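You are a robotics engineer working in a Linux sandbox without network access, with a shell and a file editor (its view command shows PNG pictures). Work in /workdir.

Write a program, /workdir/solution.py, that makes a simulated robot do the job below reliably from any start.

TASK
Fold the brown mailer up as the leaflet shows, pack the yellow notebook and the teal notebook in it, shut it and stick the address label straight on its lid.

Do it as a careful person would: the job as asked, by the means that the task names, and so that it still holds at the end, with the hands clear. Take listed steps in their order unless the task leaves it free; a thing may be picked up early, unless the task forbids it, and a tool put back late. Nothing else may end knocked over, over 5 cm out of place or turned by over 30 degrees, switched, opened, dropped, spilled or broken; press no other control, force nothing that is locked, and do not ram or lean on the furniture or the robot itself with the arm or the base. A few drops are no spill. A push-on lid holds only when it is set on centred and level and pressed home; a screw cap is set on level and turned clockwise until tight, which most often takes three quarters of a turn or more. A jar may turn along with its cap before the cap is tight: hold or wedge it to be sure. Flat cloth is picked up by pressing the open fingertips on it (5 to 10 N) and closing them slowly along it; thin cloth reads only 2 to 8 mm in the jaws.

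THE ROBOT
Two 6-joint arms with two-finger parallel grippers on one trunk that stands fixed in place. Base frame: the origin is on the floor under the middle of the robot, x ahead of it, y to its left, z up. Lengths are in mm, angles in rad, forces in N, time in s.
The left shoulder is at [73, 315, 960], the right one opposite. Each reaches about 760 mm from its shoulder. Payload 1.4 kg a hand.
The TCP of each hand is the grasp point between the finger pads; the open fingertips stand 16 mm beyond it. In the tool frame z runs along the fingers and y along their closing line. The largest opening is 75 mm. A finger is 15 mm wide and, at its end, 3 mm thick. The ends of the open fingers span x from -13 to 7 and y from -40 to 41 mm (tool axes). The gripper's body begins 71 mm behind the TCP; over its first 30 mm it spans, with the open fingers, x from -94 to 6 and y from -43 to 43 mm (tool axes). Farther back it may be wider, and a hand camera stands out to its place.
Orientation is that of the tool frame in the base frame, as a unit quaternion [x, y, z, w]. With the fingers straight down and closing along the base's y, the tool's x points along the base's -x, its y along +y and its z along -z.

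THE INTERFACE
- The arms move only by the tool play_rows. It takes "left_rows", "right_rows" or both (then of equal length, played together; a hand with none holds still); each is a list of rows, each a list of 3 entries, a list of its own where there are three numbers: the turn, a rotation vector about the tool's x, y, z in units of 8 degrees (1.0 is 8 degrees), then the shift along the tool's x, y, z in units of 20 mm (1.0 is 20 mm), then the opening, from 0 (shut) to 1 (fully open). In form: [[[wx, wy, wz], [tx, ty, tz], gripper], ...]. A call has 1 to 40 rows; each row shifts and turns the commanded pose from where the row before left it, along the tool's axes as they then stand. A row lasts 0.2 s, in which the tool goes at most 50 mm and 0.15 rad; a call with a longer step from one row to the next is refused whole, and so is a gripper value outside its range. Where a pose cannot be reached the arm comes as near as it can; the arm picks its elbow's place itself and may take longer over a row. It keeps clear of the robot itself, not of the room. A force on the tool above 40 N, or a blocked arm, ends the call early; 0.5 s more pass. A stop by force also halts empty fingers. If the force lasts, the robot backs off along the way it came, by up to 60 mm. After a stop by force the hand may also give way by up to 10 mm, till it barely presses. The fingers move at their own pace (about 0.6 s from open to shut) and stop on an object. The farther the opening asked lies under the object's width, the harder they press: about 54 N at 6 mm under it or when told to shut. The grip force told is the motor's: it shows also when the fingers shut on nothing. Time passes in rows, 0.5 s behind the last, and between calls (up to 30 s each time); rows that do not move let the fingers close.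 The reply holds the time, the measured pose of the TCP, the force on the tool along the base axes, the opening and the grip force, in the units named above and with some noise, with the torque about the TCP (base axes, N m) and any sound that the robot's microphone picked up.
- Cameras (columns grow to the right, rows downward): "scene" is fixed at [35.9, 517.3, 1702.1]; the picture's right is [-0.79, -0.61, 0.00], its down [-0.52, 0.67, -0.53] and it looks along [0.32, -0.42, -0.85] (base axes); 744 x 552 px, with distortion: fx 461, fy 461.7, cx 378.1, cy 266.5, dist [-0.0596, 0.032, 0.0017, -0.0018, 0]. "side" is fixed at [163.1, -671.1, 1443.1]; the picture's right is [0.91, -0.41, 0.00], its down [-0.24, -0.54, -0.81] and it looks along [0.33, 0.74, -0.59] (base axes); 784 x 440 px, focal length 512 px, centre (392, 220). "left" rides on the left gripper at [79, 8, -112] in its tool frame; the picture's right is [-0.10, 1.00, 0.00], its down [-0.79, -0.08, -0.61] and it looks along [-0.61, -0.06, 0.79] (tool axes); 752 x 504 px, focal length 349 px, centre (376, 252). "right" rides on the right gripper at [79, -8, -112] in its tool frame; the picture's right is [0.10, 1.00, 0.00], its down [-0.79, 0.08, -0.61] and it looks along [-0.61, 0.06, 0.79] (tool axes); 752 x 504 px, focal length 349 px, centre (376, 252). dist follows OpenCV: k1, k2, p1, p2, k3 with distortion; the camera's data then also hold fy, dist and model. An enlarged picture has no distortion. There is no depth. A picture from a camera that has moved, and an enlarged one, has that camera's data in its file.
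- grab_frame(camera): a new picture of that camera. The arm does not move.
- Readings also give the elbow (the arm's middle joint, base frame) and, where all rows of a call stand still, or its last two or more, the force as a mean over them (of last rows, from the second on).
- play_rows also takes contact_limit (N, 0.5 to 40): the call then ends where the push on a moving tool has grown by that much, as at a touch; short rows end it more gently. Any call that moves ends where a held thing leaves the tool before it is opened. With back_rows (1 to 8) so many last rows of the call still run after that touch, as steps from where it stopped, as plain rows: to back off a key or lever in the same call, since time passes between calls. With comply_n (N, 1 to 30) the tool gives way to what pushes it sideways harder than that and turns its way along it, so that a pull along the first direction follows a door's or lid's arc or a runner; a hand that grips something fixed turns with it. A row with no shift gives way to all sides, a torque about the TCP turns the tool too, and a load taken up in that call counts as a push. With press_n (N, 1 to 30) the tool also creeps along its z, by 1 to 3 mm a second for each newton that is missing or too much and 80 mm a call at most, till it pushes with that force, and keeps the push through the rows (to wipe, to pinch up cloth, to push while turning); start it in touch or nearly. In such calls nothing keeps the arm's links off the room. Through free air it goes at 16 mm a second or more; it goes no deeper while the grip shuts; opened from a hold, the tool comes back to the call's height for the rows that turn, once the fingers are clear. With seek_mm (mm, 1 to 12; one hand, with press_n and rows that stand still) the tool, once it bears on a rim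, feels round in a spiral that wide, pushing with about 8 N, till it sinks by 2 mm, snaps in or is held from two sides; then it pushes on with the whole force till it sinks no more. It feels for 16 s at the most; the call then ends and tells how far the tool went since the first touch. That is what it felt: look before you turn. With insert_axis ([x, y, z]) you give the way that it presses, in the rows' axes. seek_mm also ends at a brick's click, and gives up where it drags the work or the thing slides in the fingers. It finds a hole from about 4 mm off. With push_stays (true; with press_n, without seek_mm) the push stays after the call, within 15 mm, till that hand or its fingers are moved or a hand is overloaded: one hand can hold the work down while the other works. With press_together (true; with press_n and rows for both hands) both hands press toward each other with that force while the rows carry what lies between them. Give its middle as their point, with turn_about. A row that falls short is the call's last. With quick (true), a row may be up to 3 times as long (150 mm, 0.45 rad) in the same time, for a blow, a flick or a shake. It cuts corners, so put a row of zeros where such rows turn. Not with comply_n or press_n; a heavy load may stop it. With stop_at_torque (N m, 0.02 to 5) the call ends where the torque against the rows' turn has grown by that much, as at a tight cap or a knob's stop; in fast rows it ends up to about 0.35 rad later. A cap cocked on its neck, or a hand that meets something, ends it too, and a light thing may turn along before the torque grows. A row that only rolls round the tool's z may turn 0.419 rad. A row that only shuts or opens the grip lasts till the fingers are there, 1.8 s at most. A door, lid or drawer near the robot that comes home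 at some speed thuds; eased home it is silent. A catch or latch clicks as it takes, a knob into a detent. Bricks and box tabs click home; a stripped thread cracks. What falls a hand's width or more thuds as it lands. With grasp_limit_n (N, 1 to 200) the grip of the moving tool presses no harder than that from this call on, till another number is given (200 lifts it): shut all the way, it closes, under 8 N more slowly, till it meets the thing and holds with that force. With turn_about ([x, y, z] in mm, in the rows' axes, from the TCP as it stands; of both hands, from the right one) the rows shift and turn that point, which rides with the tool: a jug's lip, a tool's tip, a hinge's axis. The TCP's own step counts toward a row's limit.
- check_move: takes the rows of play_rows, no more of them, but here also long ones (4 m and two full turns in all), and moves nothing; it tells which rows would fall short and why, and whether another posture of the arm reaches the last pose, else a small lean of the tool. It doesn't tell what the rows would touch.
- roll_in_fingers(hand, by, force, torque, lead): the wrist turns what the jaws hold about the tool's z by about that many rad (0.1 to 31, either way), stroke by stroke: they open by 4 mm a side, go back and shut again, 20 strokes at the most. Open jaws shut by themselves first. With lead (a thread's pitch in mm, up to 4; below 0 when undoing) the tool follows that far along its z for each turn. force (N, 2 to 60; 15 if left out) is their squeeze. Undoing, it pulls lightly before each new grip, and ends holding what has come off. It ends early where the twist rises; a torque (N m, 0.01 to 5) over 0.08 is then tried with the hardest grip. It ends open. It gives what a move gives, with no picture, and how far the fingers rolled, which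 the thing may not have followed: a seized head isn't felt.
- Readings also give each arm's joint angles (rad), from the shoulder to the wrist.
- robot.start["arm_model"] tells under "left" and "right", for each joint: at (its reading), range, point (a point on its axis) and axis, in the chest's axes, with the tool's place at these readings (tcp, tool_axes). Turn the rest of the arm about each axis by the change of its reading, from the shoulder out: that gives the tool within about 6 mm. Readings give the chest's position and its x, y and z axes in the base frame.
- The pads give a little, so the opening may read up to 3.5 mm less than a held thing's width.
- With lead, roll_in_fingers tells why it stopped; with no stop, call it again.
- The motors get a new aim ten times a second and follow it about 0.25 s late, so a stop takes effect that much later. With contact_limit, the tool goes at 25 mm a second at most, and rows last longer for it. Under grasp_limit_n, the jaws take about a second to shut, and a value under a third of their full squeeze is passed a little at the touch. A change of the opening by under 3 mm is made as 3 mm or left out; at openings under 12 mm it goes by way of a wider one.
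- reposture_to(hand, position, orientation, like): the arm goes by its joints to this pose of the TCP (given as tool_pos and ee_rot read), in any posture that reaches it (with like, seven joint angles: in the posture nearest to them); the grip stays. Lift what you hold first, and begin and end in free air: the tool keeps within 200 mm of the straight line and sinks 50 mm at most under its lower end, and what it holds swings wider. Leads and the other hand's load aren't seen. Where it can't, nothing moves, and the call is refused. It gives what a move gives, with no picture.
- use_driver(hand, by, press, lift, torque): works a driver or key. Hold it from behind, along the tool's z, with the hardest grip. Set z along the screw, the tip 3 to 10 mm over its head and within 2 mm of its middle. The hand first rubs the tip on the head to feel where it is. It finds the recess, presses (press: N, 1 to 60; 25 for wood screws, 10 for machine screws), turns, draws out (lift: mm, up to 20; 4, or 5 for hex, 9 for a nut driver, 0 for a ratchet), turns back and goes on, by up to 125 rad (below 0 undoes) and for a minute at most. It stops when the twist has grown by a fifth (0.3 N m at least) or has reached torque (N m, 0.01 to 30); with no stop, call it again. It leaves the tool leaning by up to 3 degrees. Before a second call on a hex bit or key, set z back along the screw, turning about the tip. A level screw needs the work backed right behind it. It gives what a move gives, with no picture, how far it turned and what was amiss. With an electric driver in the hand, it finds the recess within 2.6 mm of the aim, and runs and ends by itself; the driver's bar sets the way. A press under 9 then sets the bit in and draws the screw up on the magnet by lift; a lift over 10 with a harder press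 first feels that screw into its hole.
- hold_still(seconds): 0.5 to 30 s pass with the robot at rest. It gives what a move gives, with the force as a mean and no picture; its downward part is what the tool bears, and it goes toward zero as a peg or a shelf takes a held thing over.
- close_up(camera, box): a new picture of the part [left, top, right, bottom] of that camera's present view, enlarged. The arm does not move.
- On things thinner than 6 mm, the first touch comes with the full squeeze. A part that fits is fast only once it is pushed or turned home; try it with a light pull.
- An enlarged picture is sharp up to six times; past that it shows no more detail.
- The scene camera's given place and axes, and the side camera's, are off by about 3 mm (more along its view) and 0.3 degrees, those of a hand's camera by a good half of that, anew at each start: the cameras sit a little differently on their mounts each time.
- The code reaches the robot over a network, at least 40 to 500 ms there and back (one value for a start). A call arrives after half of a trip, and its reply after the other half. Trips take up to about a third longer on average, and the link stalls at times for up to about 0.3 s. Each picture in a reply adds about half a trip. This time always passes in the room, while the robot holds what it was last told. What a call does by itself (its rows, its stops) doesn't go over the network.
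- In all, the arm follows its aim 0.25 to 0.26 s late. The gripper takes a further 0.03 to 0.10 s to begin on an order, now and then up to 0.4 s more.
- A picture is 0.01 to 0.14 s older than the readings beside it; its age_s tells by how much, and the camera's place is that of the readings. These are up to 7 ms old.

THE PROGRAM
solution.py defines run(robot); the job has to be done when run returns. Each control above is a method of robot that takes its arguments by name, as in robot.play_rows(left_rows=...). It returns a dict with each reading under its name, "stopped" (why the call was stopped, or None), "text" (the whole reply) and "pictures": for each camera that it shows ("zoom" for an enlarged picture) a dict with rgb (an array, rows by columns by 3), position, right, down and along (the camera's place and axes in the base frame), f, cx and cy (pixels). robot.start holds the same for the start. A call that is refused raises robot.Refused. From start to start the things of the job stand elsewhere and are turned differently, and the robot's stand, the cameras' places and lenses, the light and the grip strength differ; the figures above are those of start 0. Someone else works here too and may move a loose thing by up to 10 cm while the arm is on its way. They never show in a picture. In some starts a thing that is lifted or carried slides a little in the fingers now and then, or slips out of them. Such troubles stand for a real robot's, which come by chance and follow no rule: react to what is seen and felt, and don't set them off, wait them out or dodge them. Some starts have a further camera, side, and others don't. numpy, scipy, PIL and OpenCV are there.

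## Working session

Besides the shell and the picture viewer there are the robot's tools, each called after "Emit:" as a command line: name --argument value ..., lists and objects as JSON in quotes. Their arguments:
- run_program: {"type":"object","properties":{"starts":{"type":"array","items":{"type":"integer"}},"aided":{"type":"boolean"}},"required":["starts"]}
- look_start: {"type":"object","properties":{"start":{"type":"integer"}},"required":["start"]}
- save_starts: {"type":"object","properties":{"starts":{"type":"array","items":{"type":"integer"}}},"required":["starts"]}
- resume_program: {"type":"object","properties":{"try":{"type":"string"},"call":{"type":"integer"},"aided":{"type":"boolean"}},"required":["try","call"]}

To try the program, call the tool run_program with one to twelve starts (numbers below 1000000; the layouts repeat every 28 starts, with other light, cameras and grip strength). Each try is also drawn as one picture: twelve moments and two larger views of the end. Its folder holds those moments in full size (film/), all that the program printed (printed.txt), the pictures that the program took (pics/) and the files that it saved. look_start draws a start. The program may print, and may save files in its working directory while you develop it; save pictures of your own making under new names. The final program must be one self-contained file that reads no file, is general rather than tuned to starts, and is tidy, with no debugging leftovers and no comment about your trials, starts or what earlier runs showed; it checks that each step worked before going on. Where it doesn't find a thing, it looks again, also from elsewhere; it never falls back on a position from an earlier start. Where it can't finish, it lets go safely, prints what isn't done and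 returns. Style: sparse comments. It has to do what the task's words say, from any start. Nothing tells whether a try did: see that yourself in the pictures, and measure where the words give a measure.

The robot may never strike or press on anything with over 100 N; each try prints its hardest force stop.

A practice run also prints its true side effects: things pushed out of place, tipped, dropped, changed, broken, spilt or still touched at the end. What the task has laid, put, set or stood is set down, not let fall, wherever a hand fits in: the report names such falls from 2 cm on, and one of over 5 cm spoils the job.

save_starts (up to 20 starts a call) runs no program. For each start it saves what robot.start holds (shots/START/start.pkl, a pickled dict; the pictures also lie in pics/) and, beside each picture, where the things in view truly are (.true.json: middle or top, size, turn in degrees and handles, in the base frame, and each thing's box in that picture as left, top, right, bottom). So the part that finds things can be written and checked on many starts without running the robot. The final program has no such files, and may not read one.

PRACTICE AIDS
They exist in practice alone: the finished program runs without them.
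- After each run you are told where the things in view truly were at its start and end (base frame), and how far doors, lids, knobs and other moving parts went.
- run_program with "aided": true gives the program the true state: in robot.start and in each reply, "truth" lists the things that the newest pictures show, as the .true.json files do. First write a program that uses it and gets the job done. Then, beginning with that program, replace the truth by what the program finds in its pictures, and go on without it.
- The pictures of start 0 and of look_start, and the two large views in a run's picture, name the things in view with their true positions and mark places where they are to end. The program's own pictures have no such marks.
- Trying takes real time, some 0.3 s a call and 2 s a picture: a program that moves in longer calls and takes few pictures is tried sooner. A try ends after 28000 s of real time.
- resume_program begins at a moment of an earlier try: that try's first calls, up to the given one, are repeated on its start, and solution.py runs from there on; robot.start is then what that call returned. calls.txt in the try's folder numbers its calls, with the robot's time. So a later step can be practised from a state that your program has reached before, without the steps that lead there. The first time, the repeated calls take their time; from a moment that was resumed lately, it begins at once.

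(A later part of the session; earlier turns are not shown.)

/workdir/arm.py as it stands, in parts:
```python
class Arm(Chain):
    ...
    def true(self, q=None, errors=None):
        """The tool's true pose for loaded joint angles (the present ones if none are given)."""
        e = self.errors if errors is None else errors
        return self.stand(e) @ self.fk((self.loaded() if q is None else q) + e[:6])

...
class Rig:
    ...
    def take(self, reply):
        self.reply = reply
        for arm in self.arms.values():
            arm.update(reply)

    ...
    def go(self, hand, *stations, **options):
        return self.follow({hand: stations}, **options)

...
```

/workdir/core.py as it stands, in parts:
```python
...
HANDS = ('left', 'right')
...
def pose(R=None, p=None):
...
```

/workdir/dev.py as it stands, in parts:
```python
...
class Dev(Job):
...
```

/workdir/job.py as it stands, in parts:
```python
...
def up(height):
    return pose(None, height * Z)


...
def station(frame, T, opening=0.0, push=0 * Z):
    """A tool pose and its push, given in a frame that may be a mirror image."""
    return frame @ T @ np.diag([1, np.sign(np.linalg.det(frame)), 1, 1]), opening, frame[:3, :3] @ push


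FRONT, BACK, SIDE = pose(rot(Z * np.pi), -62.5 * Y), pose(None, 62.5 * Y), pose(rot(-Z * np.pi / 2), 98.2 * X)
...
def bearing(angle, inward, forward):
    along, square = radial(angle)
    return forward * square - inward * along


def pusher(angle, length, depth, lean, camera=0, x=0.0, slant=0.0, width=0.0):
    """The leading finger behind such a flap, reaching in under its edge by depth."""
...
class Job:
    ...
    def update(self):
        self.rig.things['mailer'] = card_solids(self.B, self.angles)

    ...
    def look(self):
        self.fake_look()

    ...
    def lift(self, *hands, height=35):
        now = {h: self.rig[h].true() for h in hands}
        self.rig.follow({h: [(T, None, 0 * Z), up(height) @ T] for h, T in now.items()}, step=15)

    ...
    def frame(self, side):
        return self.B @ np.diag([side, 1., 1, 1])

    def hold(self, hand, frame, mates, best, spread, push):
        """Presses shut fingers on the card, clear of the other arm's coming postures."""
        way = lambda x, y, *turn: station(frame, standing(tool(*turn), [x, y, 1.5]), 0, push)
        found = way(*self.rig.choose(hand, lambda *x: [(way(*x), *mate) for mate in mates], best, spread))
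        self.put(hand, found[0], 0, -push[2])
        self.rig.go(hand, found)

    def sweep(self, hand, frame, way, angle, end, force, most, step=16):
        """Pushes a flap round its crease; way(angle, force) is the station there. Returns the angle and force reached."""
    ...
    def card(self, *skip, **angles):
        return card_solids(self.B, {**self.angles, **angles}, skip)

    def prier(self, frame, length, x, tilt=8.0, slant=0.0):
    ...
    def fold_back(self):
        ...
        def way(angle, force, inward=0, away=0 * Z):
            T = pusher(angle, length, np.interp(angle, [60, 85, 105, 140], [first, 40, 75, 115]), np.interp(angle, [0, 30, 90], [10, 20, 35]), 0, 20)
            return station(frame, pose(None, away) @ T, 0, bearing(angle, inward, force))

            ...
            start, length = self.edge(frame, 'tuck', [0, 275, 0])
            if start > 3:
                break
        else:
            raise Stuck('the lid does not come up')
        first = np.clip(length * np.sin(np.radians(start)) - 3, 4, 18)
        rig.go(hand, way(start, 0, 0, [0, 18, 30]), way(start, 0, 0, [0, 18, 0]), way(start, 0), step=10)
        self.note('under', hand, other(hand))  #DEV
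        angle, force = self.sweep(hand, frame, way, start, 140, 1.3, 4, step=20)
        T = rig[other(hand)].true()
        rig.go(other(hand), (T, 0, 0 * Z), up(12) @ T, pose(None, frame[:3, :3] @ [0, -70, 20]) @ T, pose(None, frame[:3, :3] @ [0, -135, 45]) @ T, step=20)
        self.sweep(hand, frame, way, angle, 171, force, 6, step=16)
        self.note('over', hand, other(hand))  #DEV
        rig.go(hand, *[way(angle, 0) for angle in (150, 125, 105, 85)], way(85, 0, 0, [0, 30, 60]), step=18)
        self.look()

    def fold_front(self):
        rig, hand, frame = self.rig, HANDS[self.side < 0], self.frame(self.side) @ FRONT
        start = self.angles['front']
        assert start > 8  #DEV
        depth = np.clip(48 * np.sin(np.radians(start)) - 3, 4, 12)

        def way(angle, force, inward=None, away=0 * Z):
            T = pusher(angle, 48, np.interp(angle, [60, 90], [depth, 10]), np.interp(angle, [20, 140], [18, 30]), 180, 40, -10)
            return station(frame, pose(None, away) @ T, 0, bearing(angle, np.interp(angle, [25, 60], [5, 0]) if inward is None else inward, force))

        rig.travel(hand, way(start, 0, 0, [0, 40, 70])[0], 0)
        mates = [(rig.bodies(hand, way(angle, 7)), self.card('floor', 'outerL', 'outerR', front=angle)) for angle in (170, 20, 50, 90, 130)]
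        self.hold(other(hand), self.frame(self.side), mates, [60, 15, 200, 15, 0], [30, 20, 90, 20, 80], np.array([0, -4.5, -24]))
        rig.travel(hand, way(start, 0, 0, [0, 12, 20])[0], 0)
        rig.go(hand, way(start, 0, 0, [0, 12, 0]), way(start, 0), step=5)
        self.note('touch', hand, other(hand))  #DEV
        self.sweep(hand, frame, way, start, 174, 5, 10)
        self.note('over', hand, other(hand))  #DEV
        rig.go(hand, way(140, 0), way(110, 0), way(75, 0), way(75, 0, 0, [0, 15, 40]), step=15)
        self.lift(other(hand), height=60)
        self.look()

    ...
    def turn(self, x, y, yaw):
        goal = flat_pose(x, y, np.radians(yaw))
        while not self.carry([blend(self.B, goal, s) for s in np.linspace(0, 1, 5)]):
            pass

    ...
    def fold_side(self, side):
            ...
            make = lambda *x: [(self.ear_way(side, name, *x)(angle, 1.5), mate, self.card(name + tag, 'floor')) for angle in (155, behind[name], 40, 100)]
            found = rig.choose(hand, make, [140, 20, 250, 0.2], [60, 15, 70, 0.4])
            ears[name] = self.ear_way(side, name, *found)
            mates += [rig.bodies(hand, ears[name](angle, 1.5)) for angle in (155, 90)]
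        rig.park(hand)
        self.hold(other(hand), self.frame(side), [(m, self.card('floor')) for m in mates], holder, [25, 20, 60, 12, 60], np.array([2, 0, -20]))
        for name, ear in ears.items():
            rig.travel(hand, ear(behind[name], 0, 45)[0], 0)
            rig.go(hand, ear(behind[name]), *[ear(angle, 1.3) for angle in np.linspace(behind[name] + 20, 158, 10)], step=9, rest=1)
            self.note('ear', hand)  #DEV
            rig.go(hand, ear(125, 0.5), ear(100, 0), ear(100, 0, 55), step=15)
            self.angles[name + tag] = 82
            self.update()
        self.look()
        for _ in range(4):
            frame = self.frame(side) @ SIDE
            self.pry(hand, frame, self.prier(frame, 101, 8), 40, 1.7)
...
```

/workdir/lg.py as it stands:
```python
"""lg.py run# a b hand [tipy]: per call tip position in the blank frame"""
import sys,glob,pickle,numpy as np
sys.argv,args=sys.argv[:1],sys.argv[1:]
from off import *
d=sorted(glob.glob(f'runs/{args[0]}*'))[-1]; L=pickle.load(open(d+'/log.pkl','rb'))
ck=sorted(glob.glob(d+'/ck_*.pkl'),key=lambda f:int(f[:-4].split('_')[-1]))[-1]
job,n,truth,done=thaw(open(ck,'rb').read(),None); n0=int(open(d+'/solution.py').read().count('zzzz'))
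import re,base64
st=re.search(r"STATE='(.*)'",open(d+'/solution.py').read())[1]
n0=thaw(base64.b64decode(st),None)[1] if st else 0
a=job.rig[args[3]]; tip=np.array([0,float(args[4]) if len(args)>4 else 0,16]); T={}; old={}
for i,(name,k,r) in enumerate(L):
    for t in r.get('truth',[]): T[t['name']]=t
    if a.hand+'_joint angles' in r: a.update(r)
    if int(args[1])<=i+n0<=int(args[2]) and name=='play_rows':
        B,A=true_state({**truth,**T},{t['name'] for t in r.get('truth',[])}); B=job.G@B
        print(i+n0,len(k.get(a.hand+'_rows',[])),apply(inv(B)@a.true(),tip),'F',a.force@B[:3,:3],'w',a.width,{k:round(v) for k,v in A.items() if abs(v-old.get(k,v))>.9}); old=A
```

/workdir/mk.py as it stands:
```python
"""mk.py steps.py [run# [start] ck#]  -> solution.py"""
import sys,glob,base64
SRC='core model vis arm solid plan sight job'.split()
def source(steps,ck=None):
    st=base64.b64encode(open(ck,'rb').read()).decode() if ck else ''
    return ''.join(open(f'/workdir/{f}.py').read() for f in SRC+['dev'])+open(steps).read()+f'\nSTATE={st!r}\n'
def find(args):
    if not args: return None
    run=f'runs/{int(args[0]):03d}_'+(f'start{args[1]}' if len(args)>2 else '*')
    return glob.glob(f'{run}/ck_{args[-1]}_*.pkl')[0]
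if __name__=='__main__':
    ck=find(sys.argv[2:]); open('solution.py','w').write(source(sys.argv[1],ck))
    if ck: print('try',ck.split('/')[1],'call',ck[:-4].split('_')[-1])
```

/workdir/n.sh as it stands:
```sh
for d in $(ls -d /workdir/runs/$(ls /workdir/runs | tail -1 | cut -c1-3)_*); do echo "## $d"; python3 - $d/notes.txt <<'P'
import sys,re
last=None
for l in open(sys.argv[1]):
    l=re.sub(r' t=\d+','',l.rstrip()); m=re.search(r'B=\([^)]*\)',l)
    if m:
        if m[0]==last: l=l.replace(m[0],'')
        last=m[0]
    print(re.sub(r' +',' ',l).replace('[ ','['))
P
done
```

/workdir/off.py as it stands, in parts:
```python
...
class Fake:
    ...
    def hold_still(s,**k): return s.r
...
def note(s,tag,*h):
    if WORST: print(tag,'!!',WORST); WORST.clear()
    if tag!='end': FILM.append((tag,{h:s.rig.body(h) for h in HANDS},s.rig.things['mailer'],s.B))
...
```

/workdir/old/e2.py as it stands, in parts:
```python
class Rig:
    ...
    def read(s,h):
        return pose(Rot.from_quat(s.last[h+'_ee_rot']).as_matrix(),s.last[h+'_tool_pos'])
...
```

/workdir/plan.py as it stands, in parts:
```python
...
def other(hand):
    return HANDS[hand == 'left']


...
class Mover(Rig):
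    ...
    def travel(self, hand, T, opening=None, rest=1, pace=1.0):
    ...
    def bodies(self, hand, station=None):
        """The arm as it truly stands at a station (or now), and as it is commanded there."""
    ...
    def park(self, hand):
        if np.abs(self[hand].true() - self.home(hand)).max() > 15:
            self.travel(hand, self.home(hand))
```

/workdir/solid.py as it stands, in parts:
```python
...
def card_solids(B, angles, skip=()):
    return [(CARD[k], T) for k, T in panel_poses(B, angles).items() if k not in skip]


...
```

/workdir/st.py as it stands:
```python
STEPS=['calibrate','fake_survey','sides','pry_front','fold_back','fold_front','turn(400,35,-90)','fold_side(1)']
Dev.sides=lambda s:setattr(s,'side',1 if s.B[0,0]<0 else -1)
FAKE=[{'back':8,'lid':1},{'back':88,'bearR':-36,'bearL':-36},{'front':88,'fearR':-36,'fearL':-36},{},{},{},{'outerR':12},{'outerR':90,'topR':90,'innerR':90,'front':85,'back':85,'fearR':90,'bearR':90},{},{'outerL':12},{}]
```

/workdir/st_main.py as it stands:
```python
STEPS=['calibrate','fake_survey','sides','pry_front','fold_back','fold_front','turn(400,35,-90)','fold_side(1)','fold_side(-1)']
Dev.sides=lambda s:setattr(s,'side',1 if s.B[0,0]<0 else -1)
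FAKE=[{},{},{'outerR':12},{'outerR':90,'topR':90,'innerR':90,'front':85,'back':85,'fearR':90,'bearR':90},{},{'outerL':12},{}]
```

```bash
cd /workdir && python - <<'E'
s=open('job.py').read()
s=s.replace('''        T = rig[other(hand)].true()
        rig.go(other(hand), (T, 0, 0 * Z), up(12) @ T, pose(None, frame[:3, :3] @ [0, -70, 20]) @ T, pose(None, frame[:3, :3] @ [0, -135, 45]) @ T, step=20)
''','''        self.lift(other(hand), height=12)
        self.angles.update(back=angle - 7, lid=11)
        self.update()
        rig.park(other(hand))
''')
open('job.py','w').write(s)
E
sed -i "s/{'back':88,'bearR'/{'back':88,'lid':1,'bearR'/" st.py; F=3:6 python off.py st.py 43 4 2>&1 | tail -40
```

```text
fit left [ -0.2 -33.3  94.   50.    7. ] 12.6
under !! {'right feeder': 6.8}
sweep 156 lag 0 rho 95/95 R 1.3 !! {'left holder': 6.1}
== fold_back 6.8s cpu, t=183
fit right [ 31.8  -0.2 200.3  32.6  29.2] 9.2
    why [{'cmdmate': 10, 'card lid': 11, 'card tuck': 10}, {'card lid': 11, 'card tuck': 10}, {'card lid': 11, 'card tuck': 10}, {'card lid': 11, 'card tuck': 10}, {'mate': 9, 'card lid': 11, 'card tuck': 10}]
touch !! {'right slack': -3.2, 'left holder': 9.5}
sweep 128 lag 0 rho 36/36 R 5.0 !! {'hands': 8.4}
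sweep 144 lag 0 rho 36/36 R 5.0 !! {'hands': 7.1}
sweep 160 lag 0 rho 36/36 R 5.0 !! {'hands': 9.0}
end !! {'hands': 6.5}
== fold_front 2.5s cpu, t=216
fit left [54.1 -6.   4.1 11.9] 7.2
    why [{'j6': 7}, {'j4': 9}, {}, {}, {}, {'card lid': 11, 'card wingL': 8}, {'j6': 7, 'card wingL': 11}]
fit right [-25.2  23.7   0.4  15.1] -21.8
    why [{'card tuck': -8}, {'reach': 0}, {}, {}, {}, {}, {'card lid': 1, 'card tuck': -22}]
end !! {'left slack': 7.2}
== turn(400,35,-90) 5.0s cpu, t=241
fit right [131.1  24.4 239.8   0.3] 6.0
    why [{'j6': 9, 'card tuck': 7, 'card wingR': 6}, {'card wingR': 6}, {}, {}]
fit right [118.6  23.2 311.6  -0.1] 20.0
fit left [-22.4 -14.7  48.8  26.2 287.4] 15.0
ear !! {'right slack': 6.9}
== fold_side(1) 13.0s cpu, t=330
```

```bash
cd /workdir && python - <<'E'
s=open('job.py').read()
s=s.replace('''        return card_solids(self.B, {**self.angles, **angles}, skip)
''','''        """The card to keep clear of; the upright lid may be pushed back a little."""
        return card_solids(self.B, {**self.angles, 'back': min(self.angles['back'], 78), **angles}, skip)
''')
open('job.py','w').write(s)
E
python off.py st.py 43 4 2>&1 | tail -40;  python mk.py st.py 43 4
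```

```text
fit left [ -0.2 -33.3  94.   50.    7. ] 12.6
under !! {'right feeder': 6.8}
sweep 156 lag 0 rho 95/95 R 1.3 !! {'left holder': 6.1}
== fold_back 6.6s cpu, t=183
fit right [ 85.5  12.  205.7  13.9  -2.7] 17.9
touch !! {'left holder': 9.5}
== fold_front 2.1s cpu, t=216
fit left [55.  -5.6 13.9 12. ] 7.3
    why [{'j6': 7}, {'j4': 9}, {}, {}, {}, {'card lid': 11, 'card wingL': 8}, {'j6': 7, 'card wingL': 11}]
fit right [-40.7  25.   12.4  14.2] -18.0
    why [{'card tuck': -6}, {'reach': 1}, {}, {}, {}, {}, {'card lid': 4, 'card tuck': -18}]
end !! {'left slack': 7.3}
== turn(400,35,-90) 4.8s cpu, t=245
fit right [153.5  32.8 207.9   0.1] 18.8
fit right [133.9  14.4 230.1   0.1] 20.0
fit left [-54.8 -21.1  34.2  20.2 257.2] 20.0
== fold_side(1) 5.0s cpu, t=330
try 043_start19 call 61
```

Emit:
resume_program --try "043_start19" --call 61 --aided true

```text
start 19: the program ran to its end; ended at 216 s after 39 calls; force stops 0; side effects: none; picture: runs/047_start19/film.png
truly, at the start (base frame, mm): brown mailer middle [400.0, 119.0, 761.0], turned 163.0 degrees; yellow notebook middle [401.0, 386.0, 815.0], turned 180.0 degrees; brown mailer inside top [399.0, 116.0, 763.0], turned 163.0 degrees; teal notebook middle [405.0, 330.0, 815.0], turned 180.0 degrees; address label middle [278.0, -277.0, 835.0], turned -113.0 degrees; brown mailer right front ear middle [309.0, 237.0, 761.0], turned to -0.0 degrees (shut 90.0, open 0.0); brown mailer right lid wing middle [249.0, -16.0, 761.0], turned to 0.0 degrees (shut 90.0, open 0.0); brown mailer right back ear middle [258.0, 74.0, 761.0], turned to 0.0 degrees (shut 90.0, open 0.0); brown mailer right outer wall middle [283.0, 156.0, 761.0], turned to 0.0 degrees (shut 90.0,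 open 0.0); brown mailer lid middle [349.0, -44.0, 761.0], turned to -0.0 degrees (shut 90.0, open 0.0); brown mailer right wall top middle [257.0, 164.0, 761.0], turned to 0.0 degrees (shut 90.0, open 0.0); brown mailer right inner wall middle [232.0, 172.0, 761.0], turned to 0.0 degrees (shut 90.0, open 0.0); brown mailer back wall middle [374.0, 37.0, 761.0], turned to -0.0 degrees (shut 90.0, open 0.0); brown mailer front wall middle [426.0, 202.0, 761.0], turned to 0.0 degrees (shut 90.0, open 0.0); sample holder middle [403.0, 358.0, 776.0], turned -85.0 degrees; brown mailer tuck flap middle [325.0, -122.0, 761.0], turned to -0.0 degrees (shut 90.0, open 0.0)
truly, at the end (base frame, mm): brown mailer middle [401.0, 129.0, 761.0], turned 162.0 degrees; yellow notebook middle [401.0, 386.0, 815.0], turned 180.0 degrees; brown mailer inside top [400.0, 126.0, 763.0], turned 162.0 degrees; teal notebook middle [405.0, 330.0, 815.0], turned 180.0 degrees; address label middle [278.0, -277.0, 835.0], turned -113.0 degrees; brown mailer tuck flap middle [397.0, 116.0, 943.0], turned to -0.3 degrees (shut 90.0, open 0.0); brown mailer lid middle [388.0, 89.0, 866.0], turned to 22.8 degrees (shut 90.0, open 0.0); brown mailer right lid wing middle [289.0, 122.0, 869.0], turned to -0.0 degrees (shut 90.0, open 0.0); brown mailer left lid wing middle [488.0, 58.0, 869.0], turned to -0.0 degrees (shut 90.0, open 0.0); brown mailer back wall middle [382.0, 69.0, 786.0], turned to 88.0 degrees (shut 90.0, open 0.0); brown mailer right back ear middle [265.0, 104.0, 784.0], turned to -5.9 degrees (shut 90.0, open 0.0); sample holder middle [403.0, 358.0, 776.0], turned -85.0 degrees; brown mailer left back ear middle [497.0, 29.0, 784.0], turned to -5.9 degrees (shut 90.0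, open 0.0); brown mailer right front ear middle [311.0, 248.0, 766.0], turned to 0.0 degrees (shut 90.0, open 0.0); brown mailer right outer wall middle [285.0, 167.0, 762.0], turned to 0.0 degrees (shut 90.0, open 0.0); brown mailer right wall top middle [259.0, 175.0, 762.0], turned to 0.0 degrees (shut 90.0, open 0.0)
truly, parts that move: brown mailer right front ear turns from 90 (shut) to 0 (open) degrees: -0 at the start, -0 to -0 on the way, 0 at the end; brown mailer right lid wing turns from 90 (shut) to 0 (open) degrees: 0 at the start, 0 to 0 on the way, -0 at the end; brown mailer right back ear turns from 90 (shut) to 0 (open) degrees: 0 at the start, -19.4 to 0 on the way, -5.9 at the end; brown mailer right outer wall turns from 90 (shut) to 0 (open) degrees: 0 at the start, 0 to 0 on the way, 0 at the end; brown mailer lid turns from 90 (shut) to 0 (open) degrees: -0 at the start, -0.5 to 43.3 on the way, 22.8 at the end; brown mailer right wall top turns from 90 (shut) to 0 (open) degrees: 0 at the start, 0 to 0 on the way, 0 at the end; brown mailer right inner wall turns from 90 (shut) to 0 (open) degrees: 0 at the start, 0 to 0 on the way, -0 at the end; brown mailer back wall turns from 90 (shut) to 0 (open) degrees: -0 at the start, -0 to 144.8 on the way, 88 at the end
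```

```bash
cd /workdir && sh n.sh
```

```text
## /workdir/runs/047_start19
== fold_back
fit left [-0.2 -33.3 94. 50. 7. ] 12.6
pried #69 B=(404.4,119.2,162.7) tuck=1 |r e=[-5.3 -21. 2. ] F=[-0.1 0.2 -0.9] w=75
pried #76 lid=15 back=28 tuck=3 |r e=[-1.8 -4.3 -0.5] F=[0.2 -2.9 -1.8] w=75
under #80 lid=-0 back=7 tuck=1 |r e=[1.5 2.5 -1.1] F=[-0. -0.2 0.5] w=0 |l e=[-0.1 -2.1 -7.5] F=[0.5 0.3 -20.3] w=0
sweep 27 lag 1 rho 203/200 R 1.3 #81 lid=8 back=21
sweep 47 lag 0 rho 196/196 R 1.6 #82 lid=14 back=37 tuck=3
sweep 67 lag -1 rho 189/189 R 1.6 #83 back=57
sweep 87 lag -0 rho 170/167 R 1.4 #84 lid=11 back=79 tuck=2
sweep 108 lag 1 rho 132/133 R 1.3 #85 lid=9 back=101
sweep 127 lag -1 rho 119/110 R 1.4 #86 back=123
sweep 140 lag 1 rho 106/95 R 1.2 #87 lid=8 back=135
sweep 155 lag 5 rho 112/95 R 1.4 #90 B=(408.4,127.0,162.5) bearR=-6 lid=15 back=140
sweep 165 lag 6 rho 109/95 R 2.4 #91 bearR=-10 lid=33 back=142
sweep 171 lag 6 rho 107/95 R 3.5 #92 bearR=-14 lid=43 back=143 front=14
sweep 171 lag 5 rho 107/95 R 4.6 #93 bearR=-16 back=144 front=11 tuck=0
sweep 171 lag 5 rho 108/95 R 5.5 #94 bearR=-17 front=10
sweep 171 lag 4 rho 107/95 R 6.0 #95 bearR=-18 back=145 front=8
sweep 171 lag 4 rho 107/95 R 6.0 #96 
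over #96 |r e=[-3.7 -7.5 5.5] F=[-0.1 0.8 -6.4] w=0 |l e=[-0.4 1.6 0. ] F=[0. -0.1 0.5] w=0
done 105s #100 B=(405.0,128.9,161.9) bearR=-6 lid=23 back=88 bearL=-6
== fold_front
Traceback (most recent call last):
 File "solution.py", line 1341, in run
 print('==',step); t=time.time(); eval('job.'+step+('' if '(' in step else '()')); done.append(step)
 ~~~~^^^^^^^^^^^^^^^^^^^^^^^^^^^^^^^^^^^^^^^^^^^
 File "<string>", line 1, in <module>
 File "solution.py", line 1114, in fold_front
 assert start > 8 #DEV
 ^^^^^^^^^
AssertionError
```

```bash
cd /workdir
cp st.py st_main.py; cat > st.py <<'E'
STEPS=['fold_back','exp']
def exp(self):
        rig, hand, frame = self.rig, HANDS[self.side < 0], self.frame(self.side) @ FRONT
        start = self.angles['front']
        depth = np.clip(48 * np.sin(np.radians(start)) - 3, 4, 12)
        def way(angle, force, inward=None, away=0 * Z):
            T = pusher(angle, 48, np.interp(angle, [60, 90], [depth, 10]), np.interp(angle, [20, 140], [18, 30]), 180, 40, -10)
            return station(frame, pose(None, away) @ T, 0, bearing(angle, np.interp(angle, [25, 60], [5, 0]) if inward is None else inward, force))
        rig.travel(hand, way(start, 0, 0, [0, 40, 70])[0], 0)
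        mates = [(rig.bodies(hand, way(angle, 7)), self.card('floor', 'outerL', 'outerR', front=angle)) for angle in (150, 20, 50, 90, 130)]
        self.hold(other(hand), self.frame(self.side), mates, [60, 15, 200, 15, 0], [30, 20, 90, 20, 80], np.array([0, -4.5, -24]))
        rig.travel(hand, way(start, 0, 0, [0, 12, 20])[0], 0)
        rig.go(hand, way(start, 0, 0, [0, 12, 0]), way(start, 0), step=5)
        a,f=self.sweep(hand, frame, way, start, 146, 5, 9)
        for wait in (0,0,5,15,30,30):
            rig.go(hand,way(90,3),way(120,5),way(146,f),step=10,rest=2); self.said={}; self.note('at',hand)
            if wait: rig.take(rig.robot.hold_still(seconds=wait)); self.note('held',hand)
            rig.go(hand, way(110, 0), way(62, 0), step=10,rest=3); self.note(f'rest after {wait}')
        rig.take(rig.robot.hold_still(seconds=30)); self.note('30 s later')
Dev.exp=exp
E
python off.py st.py 43 5 2>&1 | tail -4;  python mk.py st.py 43 5
```

```text
fit right [ 55.1  14.2 185.2  29.7  -8.8] 20.0
sweep 32 lag 0 rho 42/42 R 5.0 !! {'left holder': 8.5}
== exp 1.8s cpu, t=277
try 043_start19 call 106
```

Emit:
resume_program --try "043_start19" --call 106 --aided true

```text
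start 19: the program ran to its end; ended at 399 s after 37 calls; force stops 0; side effects: sampler is still touched; picture: runs/048_start19/film.png
truly, at the start (base frame, mm): brown mailer middle [400.0, 119.0, 761.0], turned 163.0 degrees; yellow notebook middle [401.0, 386.0, 815.0], turned 180.0 degrees; brown mailer inside top [399.0, 116.0, 763.0], turned 163.0 degrees; teal notebook middle [405.0, 330.0, 815.0], turned 180.0 degrees; address label middle [278.0, -277.0, 835.0], turned -113.0 degrees; brown mailer right front ear middle [309.0, 237.0, 761.0], turned to -0.0 degrees (shut 90.0, open 0.0); brown mailer right lid wing middle [249.0, -16.0, 761.0], turned to 0.0 degrees (shut 90.0, open 0.0); brown mailer right back ear middle [258.0, 74.0, 761.0], turned to 0.0 degrees (shut 90.0, open 0.0); brown mailer right outer wall middle [283.0, 156.0, 761.0], turned to 0.0 degrees (shut 90.0, open 0.0); brown mailer lid middle [349.0, -44.0, 761.0], turned to -0.0 degrees (shut 90.0, open 0.0); brown mailer right wall top middle [257.0, 164.0, 761.0], turned to 0.0 degrees (shut 90.0, open 0.0); brown mailer right inner wall middle [232.0, 172.0, 761.0], turned to 0.0 degrees (shut 90.0, open 0.0); brown mailer back wall middle [374.0, 37.0, 761.0], turned to -0.0 degrees (shut 90.0, open 0.0); brown mailer front wall middle [426.0, 202.0, 761.0], turned to 0.0 degrees (shut 90.0, open 0.0); sample holder middle [403.0, 358.0, 776.0], turned -85.0 degrees; brown mailer tuck flap middle [325.0, -122.0, 761.0], turned to -0.0 degrees (shut 90.0, open 0.0)
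truly, at the end (base frame, mm): brown mailer middle [402.0, 120.0, 761.0], turned 161.0 degrees; yellow notebook middle [401.0, 386.0, 815.0], turned 180.0 degrees; brown mailer inside top [401.0, 116.0, 763.0], turned 161.0 degrees; teal notebook middle [405.0, 330.0, 815.0], turned 180.0 degrees; address label middle [278.0, -277.0, 835.0], turned -113.0 degrees; brown mailer front wall middle [423.0, 181.0, 785.0], turned to 83.7 degrees (shut 90.0, open 0.0); brown mailer right outer wall middle [286.0, 160.0, 762.0], turned to 0.0 degrees (shut 90.0, open 0.0); brown mailer right back ear middle [263.0, 93.0, 783.0], turned to -1.0 degrees (shut 90.0, open 0.0); brown mailer back wall middle [379.0, 53.0, 784.0], turned to 70.9 degrees (shut 90.0, open 0.0); brown mailer right wall top middle [260.0, 169.0, 762.0], turned to -0.0 degrees (shut 90.0, open 0.0); brown mailer left front ear middle [539.0, 142.0, 784.0], turned to -1.1 degrees (shut 90.0, open 0.0); brown mailer right front ear middle [308.0, 222.0, 784.0], turned to -1.1 degrees (shut 90.0, open 0.0); brown mailer right inner wall middle [235.0, 177.0, 762.0], turned to -0.0 degrees (shut 90.0, open 0.0); brown mailer right lid wing middle [271.0, 61.0, 867.0], turned to -0.0 degrees (shut 90.0, open 0.0); brown mailer lid middle [370.0, 28.0, 865.0], turned to 1.1 degrees (shut 90.0, open 0.0); brown mailer left outer wall middle [518.0, 80.0, 762.0], turned to 0.0 degrees (shut 90.0, open 0.0)
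truly, parts that move: brown mailer right front ear turns from 90 (shut) to 0 (open) degrees: -0 at the start, -12.4 to -0 on the way, -1.1 at the end; brown mailer right lid wing turns from 90 (shut) to 0 (open) degrees: 0 at the start, 0 to 0 on the way, -0 at the end; brown mailer right back ear turns from 90 (shut) to 0 (open) degrees: 0 at the start, -5.5 to 0 on the way, -1 at the end; brown mailer right outer wall turns from 90 (shut) to 0 (open) degrees: 0 at the start, 0 to 0.1 on the way, 0 at the end; brown mailer lid turns from 90 (shut) to 0 (open) degrees: -0 at the start, -1.7 to 14.7 on the way, 1.1 at the end; brown mailer right wall top turns from 90 (shut) to 0 (open) degrees: 0 at the start, 0 to 0 on the way, -0 at the end; brown mailer right inner wall turns from 90 (shut) to 0 (open) degrees: 0 at the start, 0 to 0 on the way, -0 at the end; brown mailer back wall turns from 90 (shut) to 0 (open) degrees: -0 at the start, -0 to 137.5 on the way, 70.9 at the end
```

```bash
cd /workdir && sh n.sh | cut -c1-170
```

```text
## /workdir/runs/048_start19
== exp
fit right [55.1 14.2 185.2 29.7 -8.8] 20.0
sweep 32 lag -3 rho 44/42 R 5.0 #113 B=(404.8,120.0,162.4) front=35
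sweep 51 lag 12 rho 43/39 R 4.7 #114 B=(404.8,119.8,162.3) front=44
sweep 56 lag 3 rho 40/39 R 5.6 #115 B=(405.2,118.6,161.8) front=54
sweep 68 lag -5 rho 39/38 R 5.9 #116 front=72
sweep 90 lag 0 rho 38/37 R 5.5 #117 front=85
sweep 106 lag 2 rho 38/36 R 5.5 #118 front=100
sweep 120 lag 0 rho 37/36 R 5.6 #119 front=115
sweep 136 lag -3 rho 38/36 R 5.6 #120 front=134
sweep 146 lag 6 rho 38/36 R 5.4 #121 fearR=-3 front=136 fearL=-3
sweep 146 lag 6 rho 39/36 R 5.8 #122 fearR=-5 fearL=-5
sweep 146 lag 4 rho 39/36 R 6.2 #123 B=(404.9,118.6,161.7) fearR=-8 front=138 fearL=-8
sweep 146 lag 4 rho 39/36 R 6.5 #124 fearR=-9 fearL=-9
sweep 146 lag 4 rho 39/36 R 6.7 #125 fearR=-10 front=139 fearL=-10
at #126 fearR=-8 bearR=-1 lid=1 back=71 front=138 fearL=-8 |l e=[0.9 1.6 3. ] F=[-1. 4.9 -7.5] w=0
rest after 0 #127 fearR=-1 front=80 fearL=-1
at #128 fearR=-8 bearR=-1 lid=1 back=71 front=139 fearL=-8 |l e=[2.6 0.2 1.9] F=[-0.6 4.3 -6.8] w=0
rest after 0 #129 fearR=-1 front=81 fearL=-1
at #130 B=(405.2,118.6,161.8) fearR=-8 bearR=-1 lid=1 back=71 front=139 fearL=-8 |l e=[1.8 1.2 2.5] F=[-0.5 4. -6.9] w=0
held #131 B=(404.8,118.6,161.5) fearR=-10 fearL=-10 |l e=[0.9 1.3 2.6] F=[-0.3 4. -6.9] w=0
rest after 5 #132 fearR=-1 front=83 fearL=-1
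at #133 fearR=-7 bearR=-1 lid=1 back=71 front=138 fearL=-7 |l e=[2.8 0.3 2. ] F=[-0.6 4.2 -6. ] w=0
held #134 fearR=-10 front=139 fearL=-10 |l e=[2.2 0.5 2. ] F=[-0.4 4.4 -6.5] w=0
rest after 15 #135 fearR=-1 front=83 fearL=-1
at #136 B=(404.8,118.8,161.3) fearR=-8 bearR=-1 lid=1 back=71 front=138 fearL=-8 |l e=[2.2 0.5 2.6] F=[-0.5 4.1 -6.5] w=0
held #137 B=(405.5,118.8,161.2) fearR=-12 front=140 fearL=-12 |l e=[2.1 1.6 1.7] F=[-0.3 3.7 -5.9] w=0
rest after 30 #138 fearR=-1 front=84 fearL=-1
at #139 fearR=-7 bearR=-1 lid=1 back=71 front=138 fearL=-7 |l e=[3.4 0. 2.4] F=[-0.6 4.2 -6.3] w=0
held #140 B=(405.6,118.6,161.0) fearR=-12 front=140 fearL=-12 |l e=[3.8 1.3 1.4] F=[-0.3 3.8 -5.9] w=0
rest after 30 #141 fearR=-1 front=84 fearL=-1
30 s later #142 B=(405.6,119.6,161.0)
done 192s #143 
```

```bash
cd /workdir
python - <<'E'
s=open('job.py').read()
a=s.index("        angle, force = self.sweep(hand, frame, way, start, 140, 1.3, 4, step=20)"); b=s.index("    def fold_front")
s=s[:a]+'''        self.sweep(hand, frame, way, start, 147, 1.3, 2.4, step=20)
        rig.wait(12)
        self.note('over', hand, other(hand))  #DEV
        rig.go(hand, *[way(angle, 0) for angle in (125, 105, 90, 78)], way(78, 0, 0, [0, 25, 60]), step=18)
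        self.lift(other(hand), height=60)
        self.look()

'''+s[b:]
s=s.replace("[first, 40, 75, 115])","[first, 40, 75, 105])")
s=s.replace("self.sweep(hand, frame, way, start, 174, 5, 10)\n","self.sweep(hand, frame, way, start, 149, 5, 8)\n        rig.wait(8)\n").replace("way(140, 0), way(110, 0), way(75, 0)","way(110, 0), way(75, 0)")
s=s.replace("for angle in (170, 20, 50, 90, 130)]","for angle in (150, 20, 50, 90, 130)]")
s=s.replace("np.linspace(behind[name] + 20, 158, 10)], step=9, rest=1)","np.linspace(behind[name] + 20, 148, 10)], step=9, rest=1)\n            rig.wait(5)")
open('job.py','w').write(s)
s=open('arm.py').read()
s+='''
    def wait(self, seconds):
        self.take(self.robot.hold_still(seconds=seconds))
'''
open('arm.py','w').write(s)
E
cat > st.py <<'E'
STEPS=['calibrate','fake_survey','sides','pry_front','fold_back','fold_front','turn(400,35,-90)','fold_side(1)']
Dev.sides=lambda s:setattr(s,'side',1 if s.B[0,0]<0 else -1)
FAKE=[{'back':8,'lid':1},{'back':82,'lid':1},{'front':84},{},{},{},{'outerR':12},{'outerR':90,'topR':90,'innerR':90,'front':85,'back':85,'fearR':90,'bearR':90},{},{'outerL':12},{}]
E
python off.py st.py 43 4 2>&1 | tail -40;  python mk.py st.py 43 4
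```

```text
fit left [ -0.2 -33.3  94.   50.    7. ] 12.6
under !! {'right feeder': 6.8}
== fold_back 2.2s cpu, t=177
fit right [ 41.5   5.4 192.1  32.4  -0.4] 20.0
touch !! {'left holder': 9.5}
== fold_front 1.7s cpu, t=207
fit left [55.  -6.  12.8 15.9] 7.5
    why [{'j6': 8}, {'j4': 8}, {}, {}, {}, {}, {'j6': 7}]
fit right [-20.7  24.3  20.7  19.9] 5.6
    why [{}, {'reach': 7}, {}, {}, {}, {}, {'card lid': 10, 'card tuck': 6}]
gripped !! {'right slack': 4.7, 'left slack': 7.9}
end !! {'left slack': 7.5}
== turn(400,35,-90) 3.7s cpu, t=233
fit right [161.6  22.2 224.8   0.3] 7.6
    why [{'j6': 9, 'card wingR': 8}, {}, {}, {}]
fit right [150.6  16.9 252.1   0.3] 19.0
fit left [-41.5 -20.2  44.1  22.8 276.2] 19.7
== fold_side(1) 10.5s cpu, t=316
try 043_start19 call 61
```

```bash
cd /workdir && python lg.py 047 62 77 right -37.5
```

```text
62 9 [ 21.3 322.2 102.1] F [-0.8  1.1  2.2] w 75.0 {}
63 0 [ 20.8 322.2 101.6] F [-0.7  0.8  0.7] w 75.0 {}
64 0 [ 20.8 322.2 101.6] F [-0.6  0.5  0.2] w 75.0 {}
65 0 [ 20.8 322.2 101.6] F [-0.5 -0.1  1.7] w 75.0 {}
66 4 [ 19.7 283.7  22.2] F [-0.6  0.6  1.7] w 75.0 {}
67 6 [ 19.6 283.3   0.4] F [1.1 1.7 9.3] w 74.9 {}
68 13 [ 20.5 271.    1.1] F [-0.8  7.6  2.3] w 75.0 {}
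69 18 [ 14.9 204.8 134.5] F [ 5.5  5.8 -1.9] w 75.0 {'tuck': 1, 'bearL': 0}
70 11 [ 21.9 278.8  85.4] F [ 0.  -0.4 -1.1] w 75.0 {}
73 3 [ 18.3 284.8  21.6] F [ 2.9 -0.   2.8] w 75.0 {}
74 6 [ 18.6 285.8   0.5] F [0.8 1.3 9.5] w 74.9 {}
75 13 [ 19.4 271.4   0.7] F [-0.5  7.1  2.9] w 75.0 {}
76 18 [ 18.1 221.9 134.2] F [ 4.5  8.  -1.4] w 75.0 {'lid': 15, 'back': 28, 'tuck': 3}
77 11 [ 20.  279.7  85.6] F [ 0.6 -0.9 -1.7] w 75.0 {'lid': 0, 'back': 7, 'tuck': 1}
```

Emit:
resume_program --try "043_start19" --call 61 --aided true

```text
start 19: the program ran to its end; ended at 403 s after 110 calls; force stops 0; side effects: sampler is still touched; picture: runs/049_start19/film.png
truly, at the start (base frame, mm): brown mailer middle [400.0, 119.0, 761.0], turned 163.0 degrees; yellow notebook middle [401.0, 386.0, 815.0], turned 180.0 degrees; brown mailer inside top [399.0, 116.0, 763.0], turned 163.0 degrees; teal notebook middle [405.0, 330.0, 815.0], turned 180.0 degrees; address label middle [278.0, -277.0, 835.0], turned -113.0 degrees; brown mailer right front ear middle [309.0, 237.0, 761.0], turned to -0.0 degrees (shut 90.0, open 0.0); brown mailer right lid wing middle [249.0, -16.0, 761.0], turned to 0.0 degrees (shut 90.0, open 0.0); brown mailer right back ear middle [258.0, 74.0, 761.0], turned to 0.0 degrees (shut 90.0, open 0.0); brown mailer right outer wall middle [283.0, 156.0, 761.0], turned to 0.0 degrees (shut 90.0, open 0.0); brown mailer lid middle [349.0, -44.0, 761.0], turned to -0.0 degrees (shut 90.0, open 0.0); brown mailer right wall top middle [257.0, 164.0, 761.0], turned to 0.0 degrees (shut 90.0, open 0.0); brown mailer right inner wall middle [232.0, 172.0, 761.0], turned to 0.0 degrees (shut 90.0, open 0.0); brown mailer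 back wall middle [374.0, 37.0, 761.0], turned to -0.0 degrees (shut 90.0, open 0.0); brown mailer front wall middle [426.0, 202.0, 761.0], turned to 0.0 degrees (shut 90.0, open 0.0); sample holder middle [403.0, 358.0, 776.0], turned -85.0 degrees; brown mailer tuck flap middle [325.0, -122.0, 761.0], turned to -0.0 degrees (shut 90.0, open 0.0)
truly, at the end (base frame, mm): brown mailer middle [399.0, 36.0, 761.0], turned -90.0 degrees; yellow notebook middle [401.0, 386.0, 815.0], turned 180.0 degrees; brown mailer inside top [403.0, 36.0, 763.0], turned -90.0 degrees; teal notebook middle [405.0, 330.0, 815.0], turned 180.0 degrees; address label middle [278.0, -277.0, 835.0], turned -113.0 degrees; brown mailer left outer wall middle [400.0, 158.0, 762.0], turned to 0.0 degrees (shut 90.0, open 0.0); brown mailer front wall middle [332.0, 36.0, 785.0], turned to 78.6 degrees (shut 90.0, open 0.0); brown mailer right inner wall middle [398.0, -141.0, 762.0], turned to 0.0 degrees (shut 90.0, open 0.0); brown mailer left front ear middle [330.0, 158.0, 783.0], turned to -6.0 degrees (shut 90.0, open 0.0); brown mailer right wall top middle [398.0, -114.0, 762.0], turned to -0.3 degrees (shut 90.0, open 0.0); brown mailer right outer wall middle [398.0, -87.0, 762.0], turned to 0.2 degrees (shut 90.0, open 0.0); brown mailer left wall top middle [400.0, 186.0, 762.0], turned to -0.0 degrees (shut 90.0, open 0.0); brown mailer right front ear middle [358.0, -60.0, 789.0], turned to 88.1 degrees (shut 90.0, open 0.0); brown mailer right back ear middle [443.0, -59.0, 792.0], turned to 89.9 degrees (shut 90.0, open 0.0); brown mailer back wall middle [469.0, 35.0, 784.0], turned to 71.1 degrees (shut 90.0, open 0.0); brown mailer left back ear middle [470.0, 158.0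, 783.0], turned to -1.0 degrees (shut 90.0, open 0.0)
truly, parts that move: brown mailer right front ear turns from 90 (shut) to 0 (open) degrees: -0 at the start, -17.6 to 150.4 on the way, 88.1 at the end; brown mailer right lid wing turns from 90 (shut) to 0 (open) degrees: 0 at the start, 0 to 0 on the way, -0 at the end; brown mailer right back ear turns from 90 (shut) to 0 (open) degrees: 0 at the start, -8 to 153.3 on the way, 89.9 at the end; brown mailer right outer wall turns from 90 (shut) to 0 (open) degrees: 0 at the start, 0 to 0.2 on the way, 0.2 at the end; brown mailer lid turns from 90 (shut) to 0 (open) degrees: -0 at the start, -0.4 to 14.5 on the way, 0.8 at the end; brown mailer right wall top turns from 90 (shut) to 0 (open) degrees: 0 at the start, -0.3 to 0 on the way, -0.3 at the end; brown mailer right inner wall turns from 90 (shut) to 0 (open) degrees: 0 at the start, 0 to 0.2 on the way, 0 at the end; brown mailer back wall turns from 90 (shut) to 0 (open) degrees: -0 at the start, -0 to 138.3 on the way, 71.1 at the end
```

```bash
cd /workdir && sh n.sh | cut -c1-190
```

```text
## /workdir/runs/049_start19
== fold_back
fit left [-0.2 -33.3 94. 50. 7. ] 12.6
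pried #69 B=(404.4,119.2,162.7) tuck=1 |r e=[-6.1 -19.6 2. ] F=[0.1 0.3 -0.2] w=75
pried #76 B=(404.6,119.6,162.9) lid=14 back=28 tuck=3 |r e=[-1.4 -4.1 -2.2] F=[0.1 -2.6 -0.4] w=75
under #80 lid=-0 back=7 tuck=1 |r e=[0.9 2. -1. ] F=[0. -0.1 -0.1] w=0 |l e=[0.8 -2.8 -7.3] F=[0.3 0.5 -20.2] w=0
sweep 27 lag 1 rho 203/200 R 1.3 #81 B=(404.6,119.7,162.9) lid=8 back=21
sweep 46 lag -0 rho 195/196 R 1.6 #82 lid=14 back=37 tuck=3
sweep 67 lag -1 rho 190/189 R 1.6 #83 back=57
sweep 87 lag -0 rho 170/167 R 1.3 #84 lid=11 back=79 tuck=2
sweep 108 lag 0 rho 131/133 R 1.1 #85 lid=9 back=101
sweep 127 lag -1 rho 124/116 R 1.2 #86 back=122
sweep 147 lag 3 rho 117/105 R 1.1 #87 bearR=-4 lid=13 back=137
sweep 147 lag 3 rho 117/105 R 1.7 #88 bearR=-6 lid=12 back=138 tuck=0
over #89 bearR=-8 |r e=[-1.9 -6.4 9.2] F=[0. -0.7 -3.1] w=0 |l e=[0.6 -2.6 -7.1] F=[0.4 0.4 -20.4] w=0
done 97s #94 bearR=-1 lid=1 back=81
== fold_front
fit right [41.5 5.4 192.1 32.4 -0.4] 19.9
touch #100 B=(404.8,120.0,162.6) |l e=[2.5 0.4 -0.2] F=[0.1 4.1 -0.5] w=0 |r e=[3.4 3. -4.1] F=[0.2 -4.3 -25.6] w=0
sweep 32 lag -3 rho 43/42 R 5.0 #101 front=38
sweep 51 lag 10 rho 40/39 R 4.7 #102 front=48
sweep 58 lag -1 rho 38/39 R 5.5 #103 front=62
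sweep 75 lag -2 rho 37/38 R 5.4 #104 front=78
sweep 93 lag 1 rho 36/37 R 5.2 #105 front=91
sweep 108 lag 0 rho 36/36 R 5.3 #106 front=107
sweep 124 lag 1 rho 36/36 R 5.3 #107 front=121
sweep 138 lag 1 rho 37/36 R 5.4 #108 fearR=-1 front=135 fearL=-1
sweep 149 lag 11 rho 38/36 R 5.5 #109 fearR=-6 front=138 fearL=-6
sweep 149 lag 7 rho 38/36 R 6.3 #110 fearR=-11 front=140 fearL=-11
sweep 149 lag 7 rho 38/36 R 6.8 #111 fearR=-12 fearL=-12
sweep 149 lag 6 rho 38/36 R 7.3 #112 fearR=-15 front=142 fearL=-15
sweep 149 lag 6 rho 38/36 R 7.7 #113 B=(404.8,120.0,162.4) fearR=-16 fearL=-16
over #114 fearR=-18 fearL=-18 |l e=[2.3 -0.1 2.4] F=[-0.3 3.9 -7.4] w=0 |r e=[3.2 3.2 -4.2] F=[0.3 -4.3 -25.2] w=0
done 47s #119 B=(404.7,119.9,162.3) fearR=-6 front=85 fearL=-6
== turn(400,35,-90)
fit left [55. -5.8 5.4 15. ] 7.2
fit right [-13. 25. 19.4 20. ] 6.8
gripped #123 B=(404.9,118.4,162.2) back=77 front=100 bearL=-1 |l e=[1.7 -0.4 -3.4] F=[-0.1 0.3 0.9] w=3
done 31s #130 B=(403.1,35.5,-90.2) front=85
== fold_side(1)
fit right [164.1 22.5 229.3 0.3] 5.9
fit right [146. 10.4 225.5 0.1] 20.0
fit left [-53.7 -16.8 43.5 24.3 296. ] 20.0
ear #136 B=(402.5,35.6,-90.2) bearR=153 back=72 |r e=[-0.8 7.5 1.8] F=[-1.1 0.6 -1. ] w=0
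ear #140 fearR=150 bearR=90 front=79 |r e=[0.2 -4.5 -1.4] F=[-0.3 -0.4 -0.5] w=0
pried #147 fearR=88 |r e=[-17.8 4.6 0.7] F=[-0.1 -0. 0.3] w=75
pried #154 B=(403.1,35.4,-90.4) |r e=[-17.4 6.5 1.8] F=[-0.5 -0.2 -0.5] w=75
pried #161 B=(403.0,35.2,-90.4) |r e=[-17.1 5.9 -0.1] F=[0.1 -0.4 1.2] w=75
pried #168 B=(403.2,35.2,-90.2) |r e=[-18.1 6. 0.1] F=[0. -0.2 0.5] w=75
Traceback (most recent call last):
 File "solution.py", line 1343, in run
 print('==',step); t=time.time(); eval('job.'+step+('' if '(' in step else '()')); done.append(step)
 ~~~~^^^^^^^^^^^^^^^^^^^^^^^^^^^^^^^^^^^^^^^^^^^
 File "<string>", line 1, in <module>
 File "solution.py", line 1228, in fold_side
 raise Stuck('a side flap does not come up')
<run_path>.Stuck: a side flap does not come up
```

```bash
cd /workdir && python lg.py 049 142 168 right -37.5; python lg.py 046 150 180 right -37.5
```

```text
144 15 [206.1  -7.8  24. ] F [ 0.8 -2.5  0.6] w 75.0 {}
145 6 [206.2  -7.9  -0.4] F [ 1.  -3.4  7.6] w 74.9 {}
146 13 [196.9  -7.5   0.1] F [7.7 0.7 2.6] w 75.0 {}
147 12 [158.3  -3.3  62. ] F [ 3.7 -6.5 -1.8] w 75.0 {}
148 7 [207.8  -8.1  54.2] F [ 0.2 -0.3 -1.5] w 75.0 {}
151 21 [207.7  -7.   22.4] F [ 0.2 -1.5  1.1] w 75.0 {}
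152 6 [208.   -7.   -0.6] F [-1.1  0.7  7.5] w 74.9 {}
153 13 [196.6  -6.8   0.4] F [ 8.6 -2.5  0.9] w 75.0 {}
154 12 [158.7  -1.6  63.1] F [ 2.4 -4.3 -0.4] w 75.0 {}
155 7 [207.2  -7.9  54.8] F [-1.   3.4 -0.8] w 75.0 {}
158 8 [206.6  -6.7  22.3] F [ 2.1 -3.2  1.6] w 75.0 {}
159 6 [207.3  -6.5  -0.2] F [ 0.4  0.6 11.1] w 74.9 {}
160 13 [196.6  -6.8   0.1] F [7.4 0.2 2.4] w 75.0 {}
161 12 [158.8  -1.7  61.2] F [ 1.  -0.2 -0.1] w 75.0 {}
162 7 [207.5  -6.2  54.5] F [ 1.4 -3.5 -1.9] w 75.0 {}
165 7 [207.6  -6.8  21.8] F [ 1.2 -2.9  1.2] w 75.0 {}
166 6 [208.   -6.8  -0.4] F [ 0.2 -1.3  7.9] w 74.9 {}
167 13 [196.5  -7.6   0.2] F [7.  0.2 2.5] w 75.0 {}
168 12 [158.   -2.4  61.4] F [ 0.5 -0.5 -1.9] w 75.0 {}
150 0 [ 444.2 -103.9  231.4] F [-0.7  0.7  1.2] w 0.0 {}
151 20 [208.  -11.3  23.8] F [ 3.  -6.6  1.3] w 75.0 {}
152 7 [207.2  -9.5  -0.6] F [-1.2  2.   7.8] w 74.9 {}
153 15 [197.7 -10.9  -0.5] F [ 4.7 -2.   0.3] w 75.0 {}
154 5 [189.   -9.8  19.7] F [ 1.3 -1.3 -1.4] w 75.0 {}
155 6 [208.7  -9.2  18.9] F [-1.3  2.3 -1.1] w 75.0 {}
156 9 [208.5  -8.9  29.7] F [-1.1  3.6 -1.2] w 75.0 {}
157 8 [208.   -7.3  -0.4] F [ 0.  -3.3  6.6] w 74.9 {}
158 13 [197.1  -8.2   0.2] F [ 8.8 -2.8  1.3] w 75.0 {}
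159 5 [193.6  -8.4  19.9] F [ 5.6  1.2 -1.1] w 75.0 {'outerR': 2, 'topR': 10, 'innerR': 9}
160 8 [209.1  -9.   19.7] F [-1.4  2.1  0.3] w 75.0 {'outerR': 1, 'topR': 0, 'innerR': 0}
161 9 [208.9  -8.1  28.4] F [-1.   4.2 -1. ] w 75.0 {}
162 9 [208.7  -8.2   5.7] F [ 2.9 -2.9 10.1] w 74.8 {}
163 12 [179.9  -3.    2.7] F [-0.6  1.6  1.7] w 75.0 {}
164 5 [173.2  -1.4  20.3] F [-0.2 -0.3 -0.5] w 75.0 {}
165 6 [209.2  -8.7  19.9] F [-1.6  2.7 -0.9] w 75.0 {}
166 8 [207.9  -6.9   0. ] F [-1.1  1.9  7.1] w 74.8 {}
167 13 [196.5  -6.8   0.6] F [ 8.4 -1.2  0.4] w 75.0 {}
168 5 [193.4  -6.5  21.4] F [ 6.7 -1.  -0.2] w 75.0 {'outerR': 2, 'topR': 10, 'innerR': 10}
169 8 [208.6  -8.7  19.3] F [-1.7  2.2 -0.5] w 75.0 {'outerR': 1, 'topR': 0, 'innerR': 0}
170 9 [210.   -7.   30.1] F [-2.7  4.6 -1.2] w 75.0 {}
171 9 [208.2  -6.9  -0.4] F [ 0.3 -0.8  7.5] w 74.9 {}
172 12 [198.2  -7.5   0.6] F [ 6.2 -3.   0.5] w 75.0 {}
173 9 [178.1  -7.7  20.6] F [ 0.  -0.7 -1.2] w 75.0 {}
174 6 [208.1  -5.9  18.9] F [-0.7  1.9 -0.9] w 75.0 {}
175 9 [209.5  -6.9  27.1] F [-1.1  2.5 -1.3] w 75.0 {}
176 9 [208.7  -7.9   6.1] F [ 1.6 -1.1 10.2] w 74.8 {}
177 13 [175.2  -3.1   2.3] F [-0.7  6.7  0.3] w 75.0 {}
178 5 [159.5   0.8  18.8] F [ 0.9  0.  -1.2] w 75.0 {}
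179 8 [210.   -8.9  19.7] F [-1.4  2.2 -0.6] w 75.0 {}
180 8 [207.5   7.7  -0.8] F [-0.8 -0.6  7.1] w 74.9 {}
```

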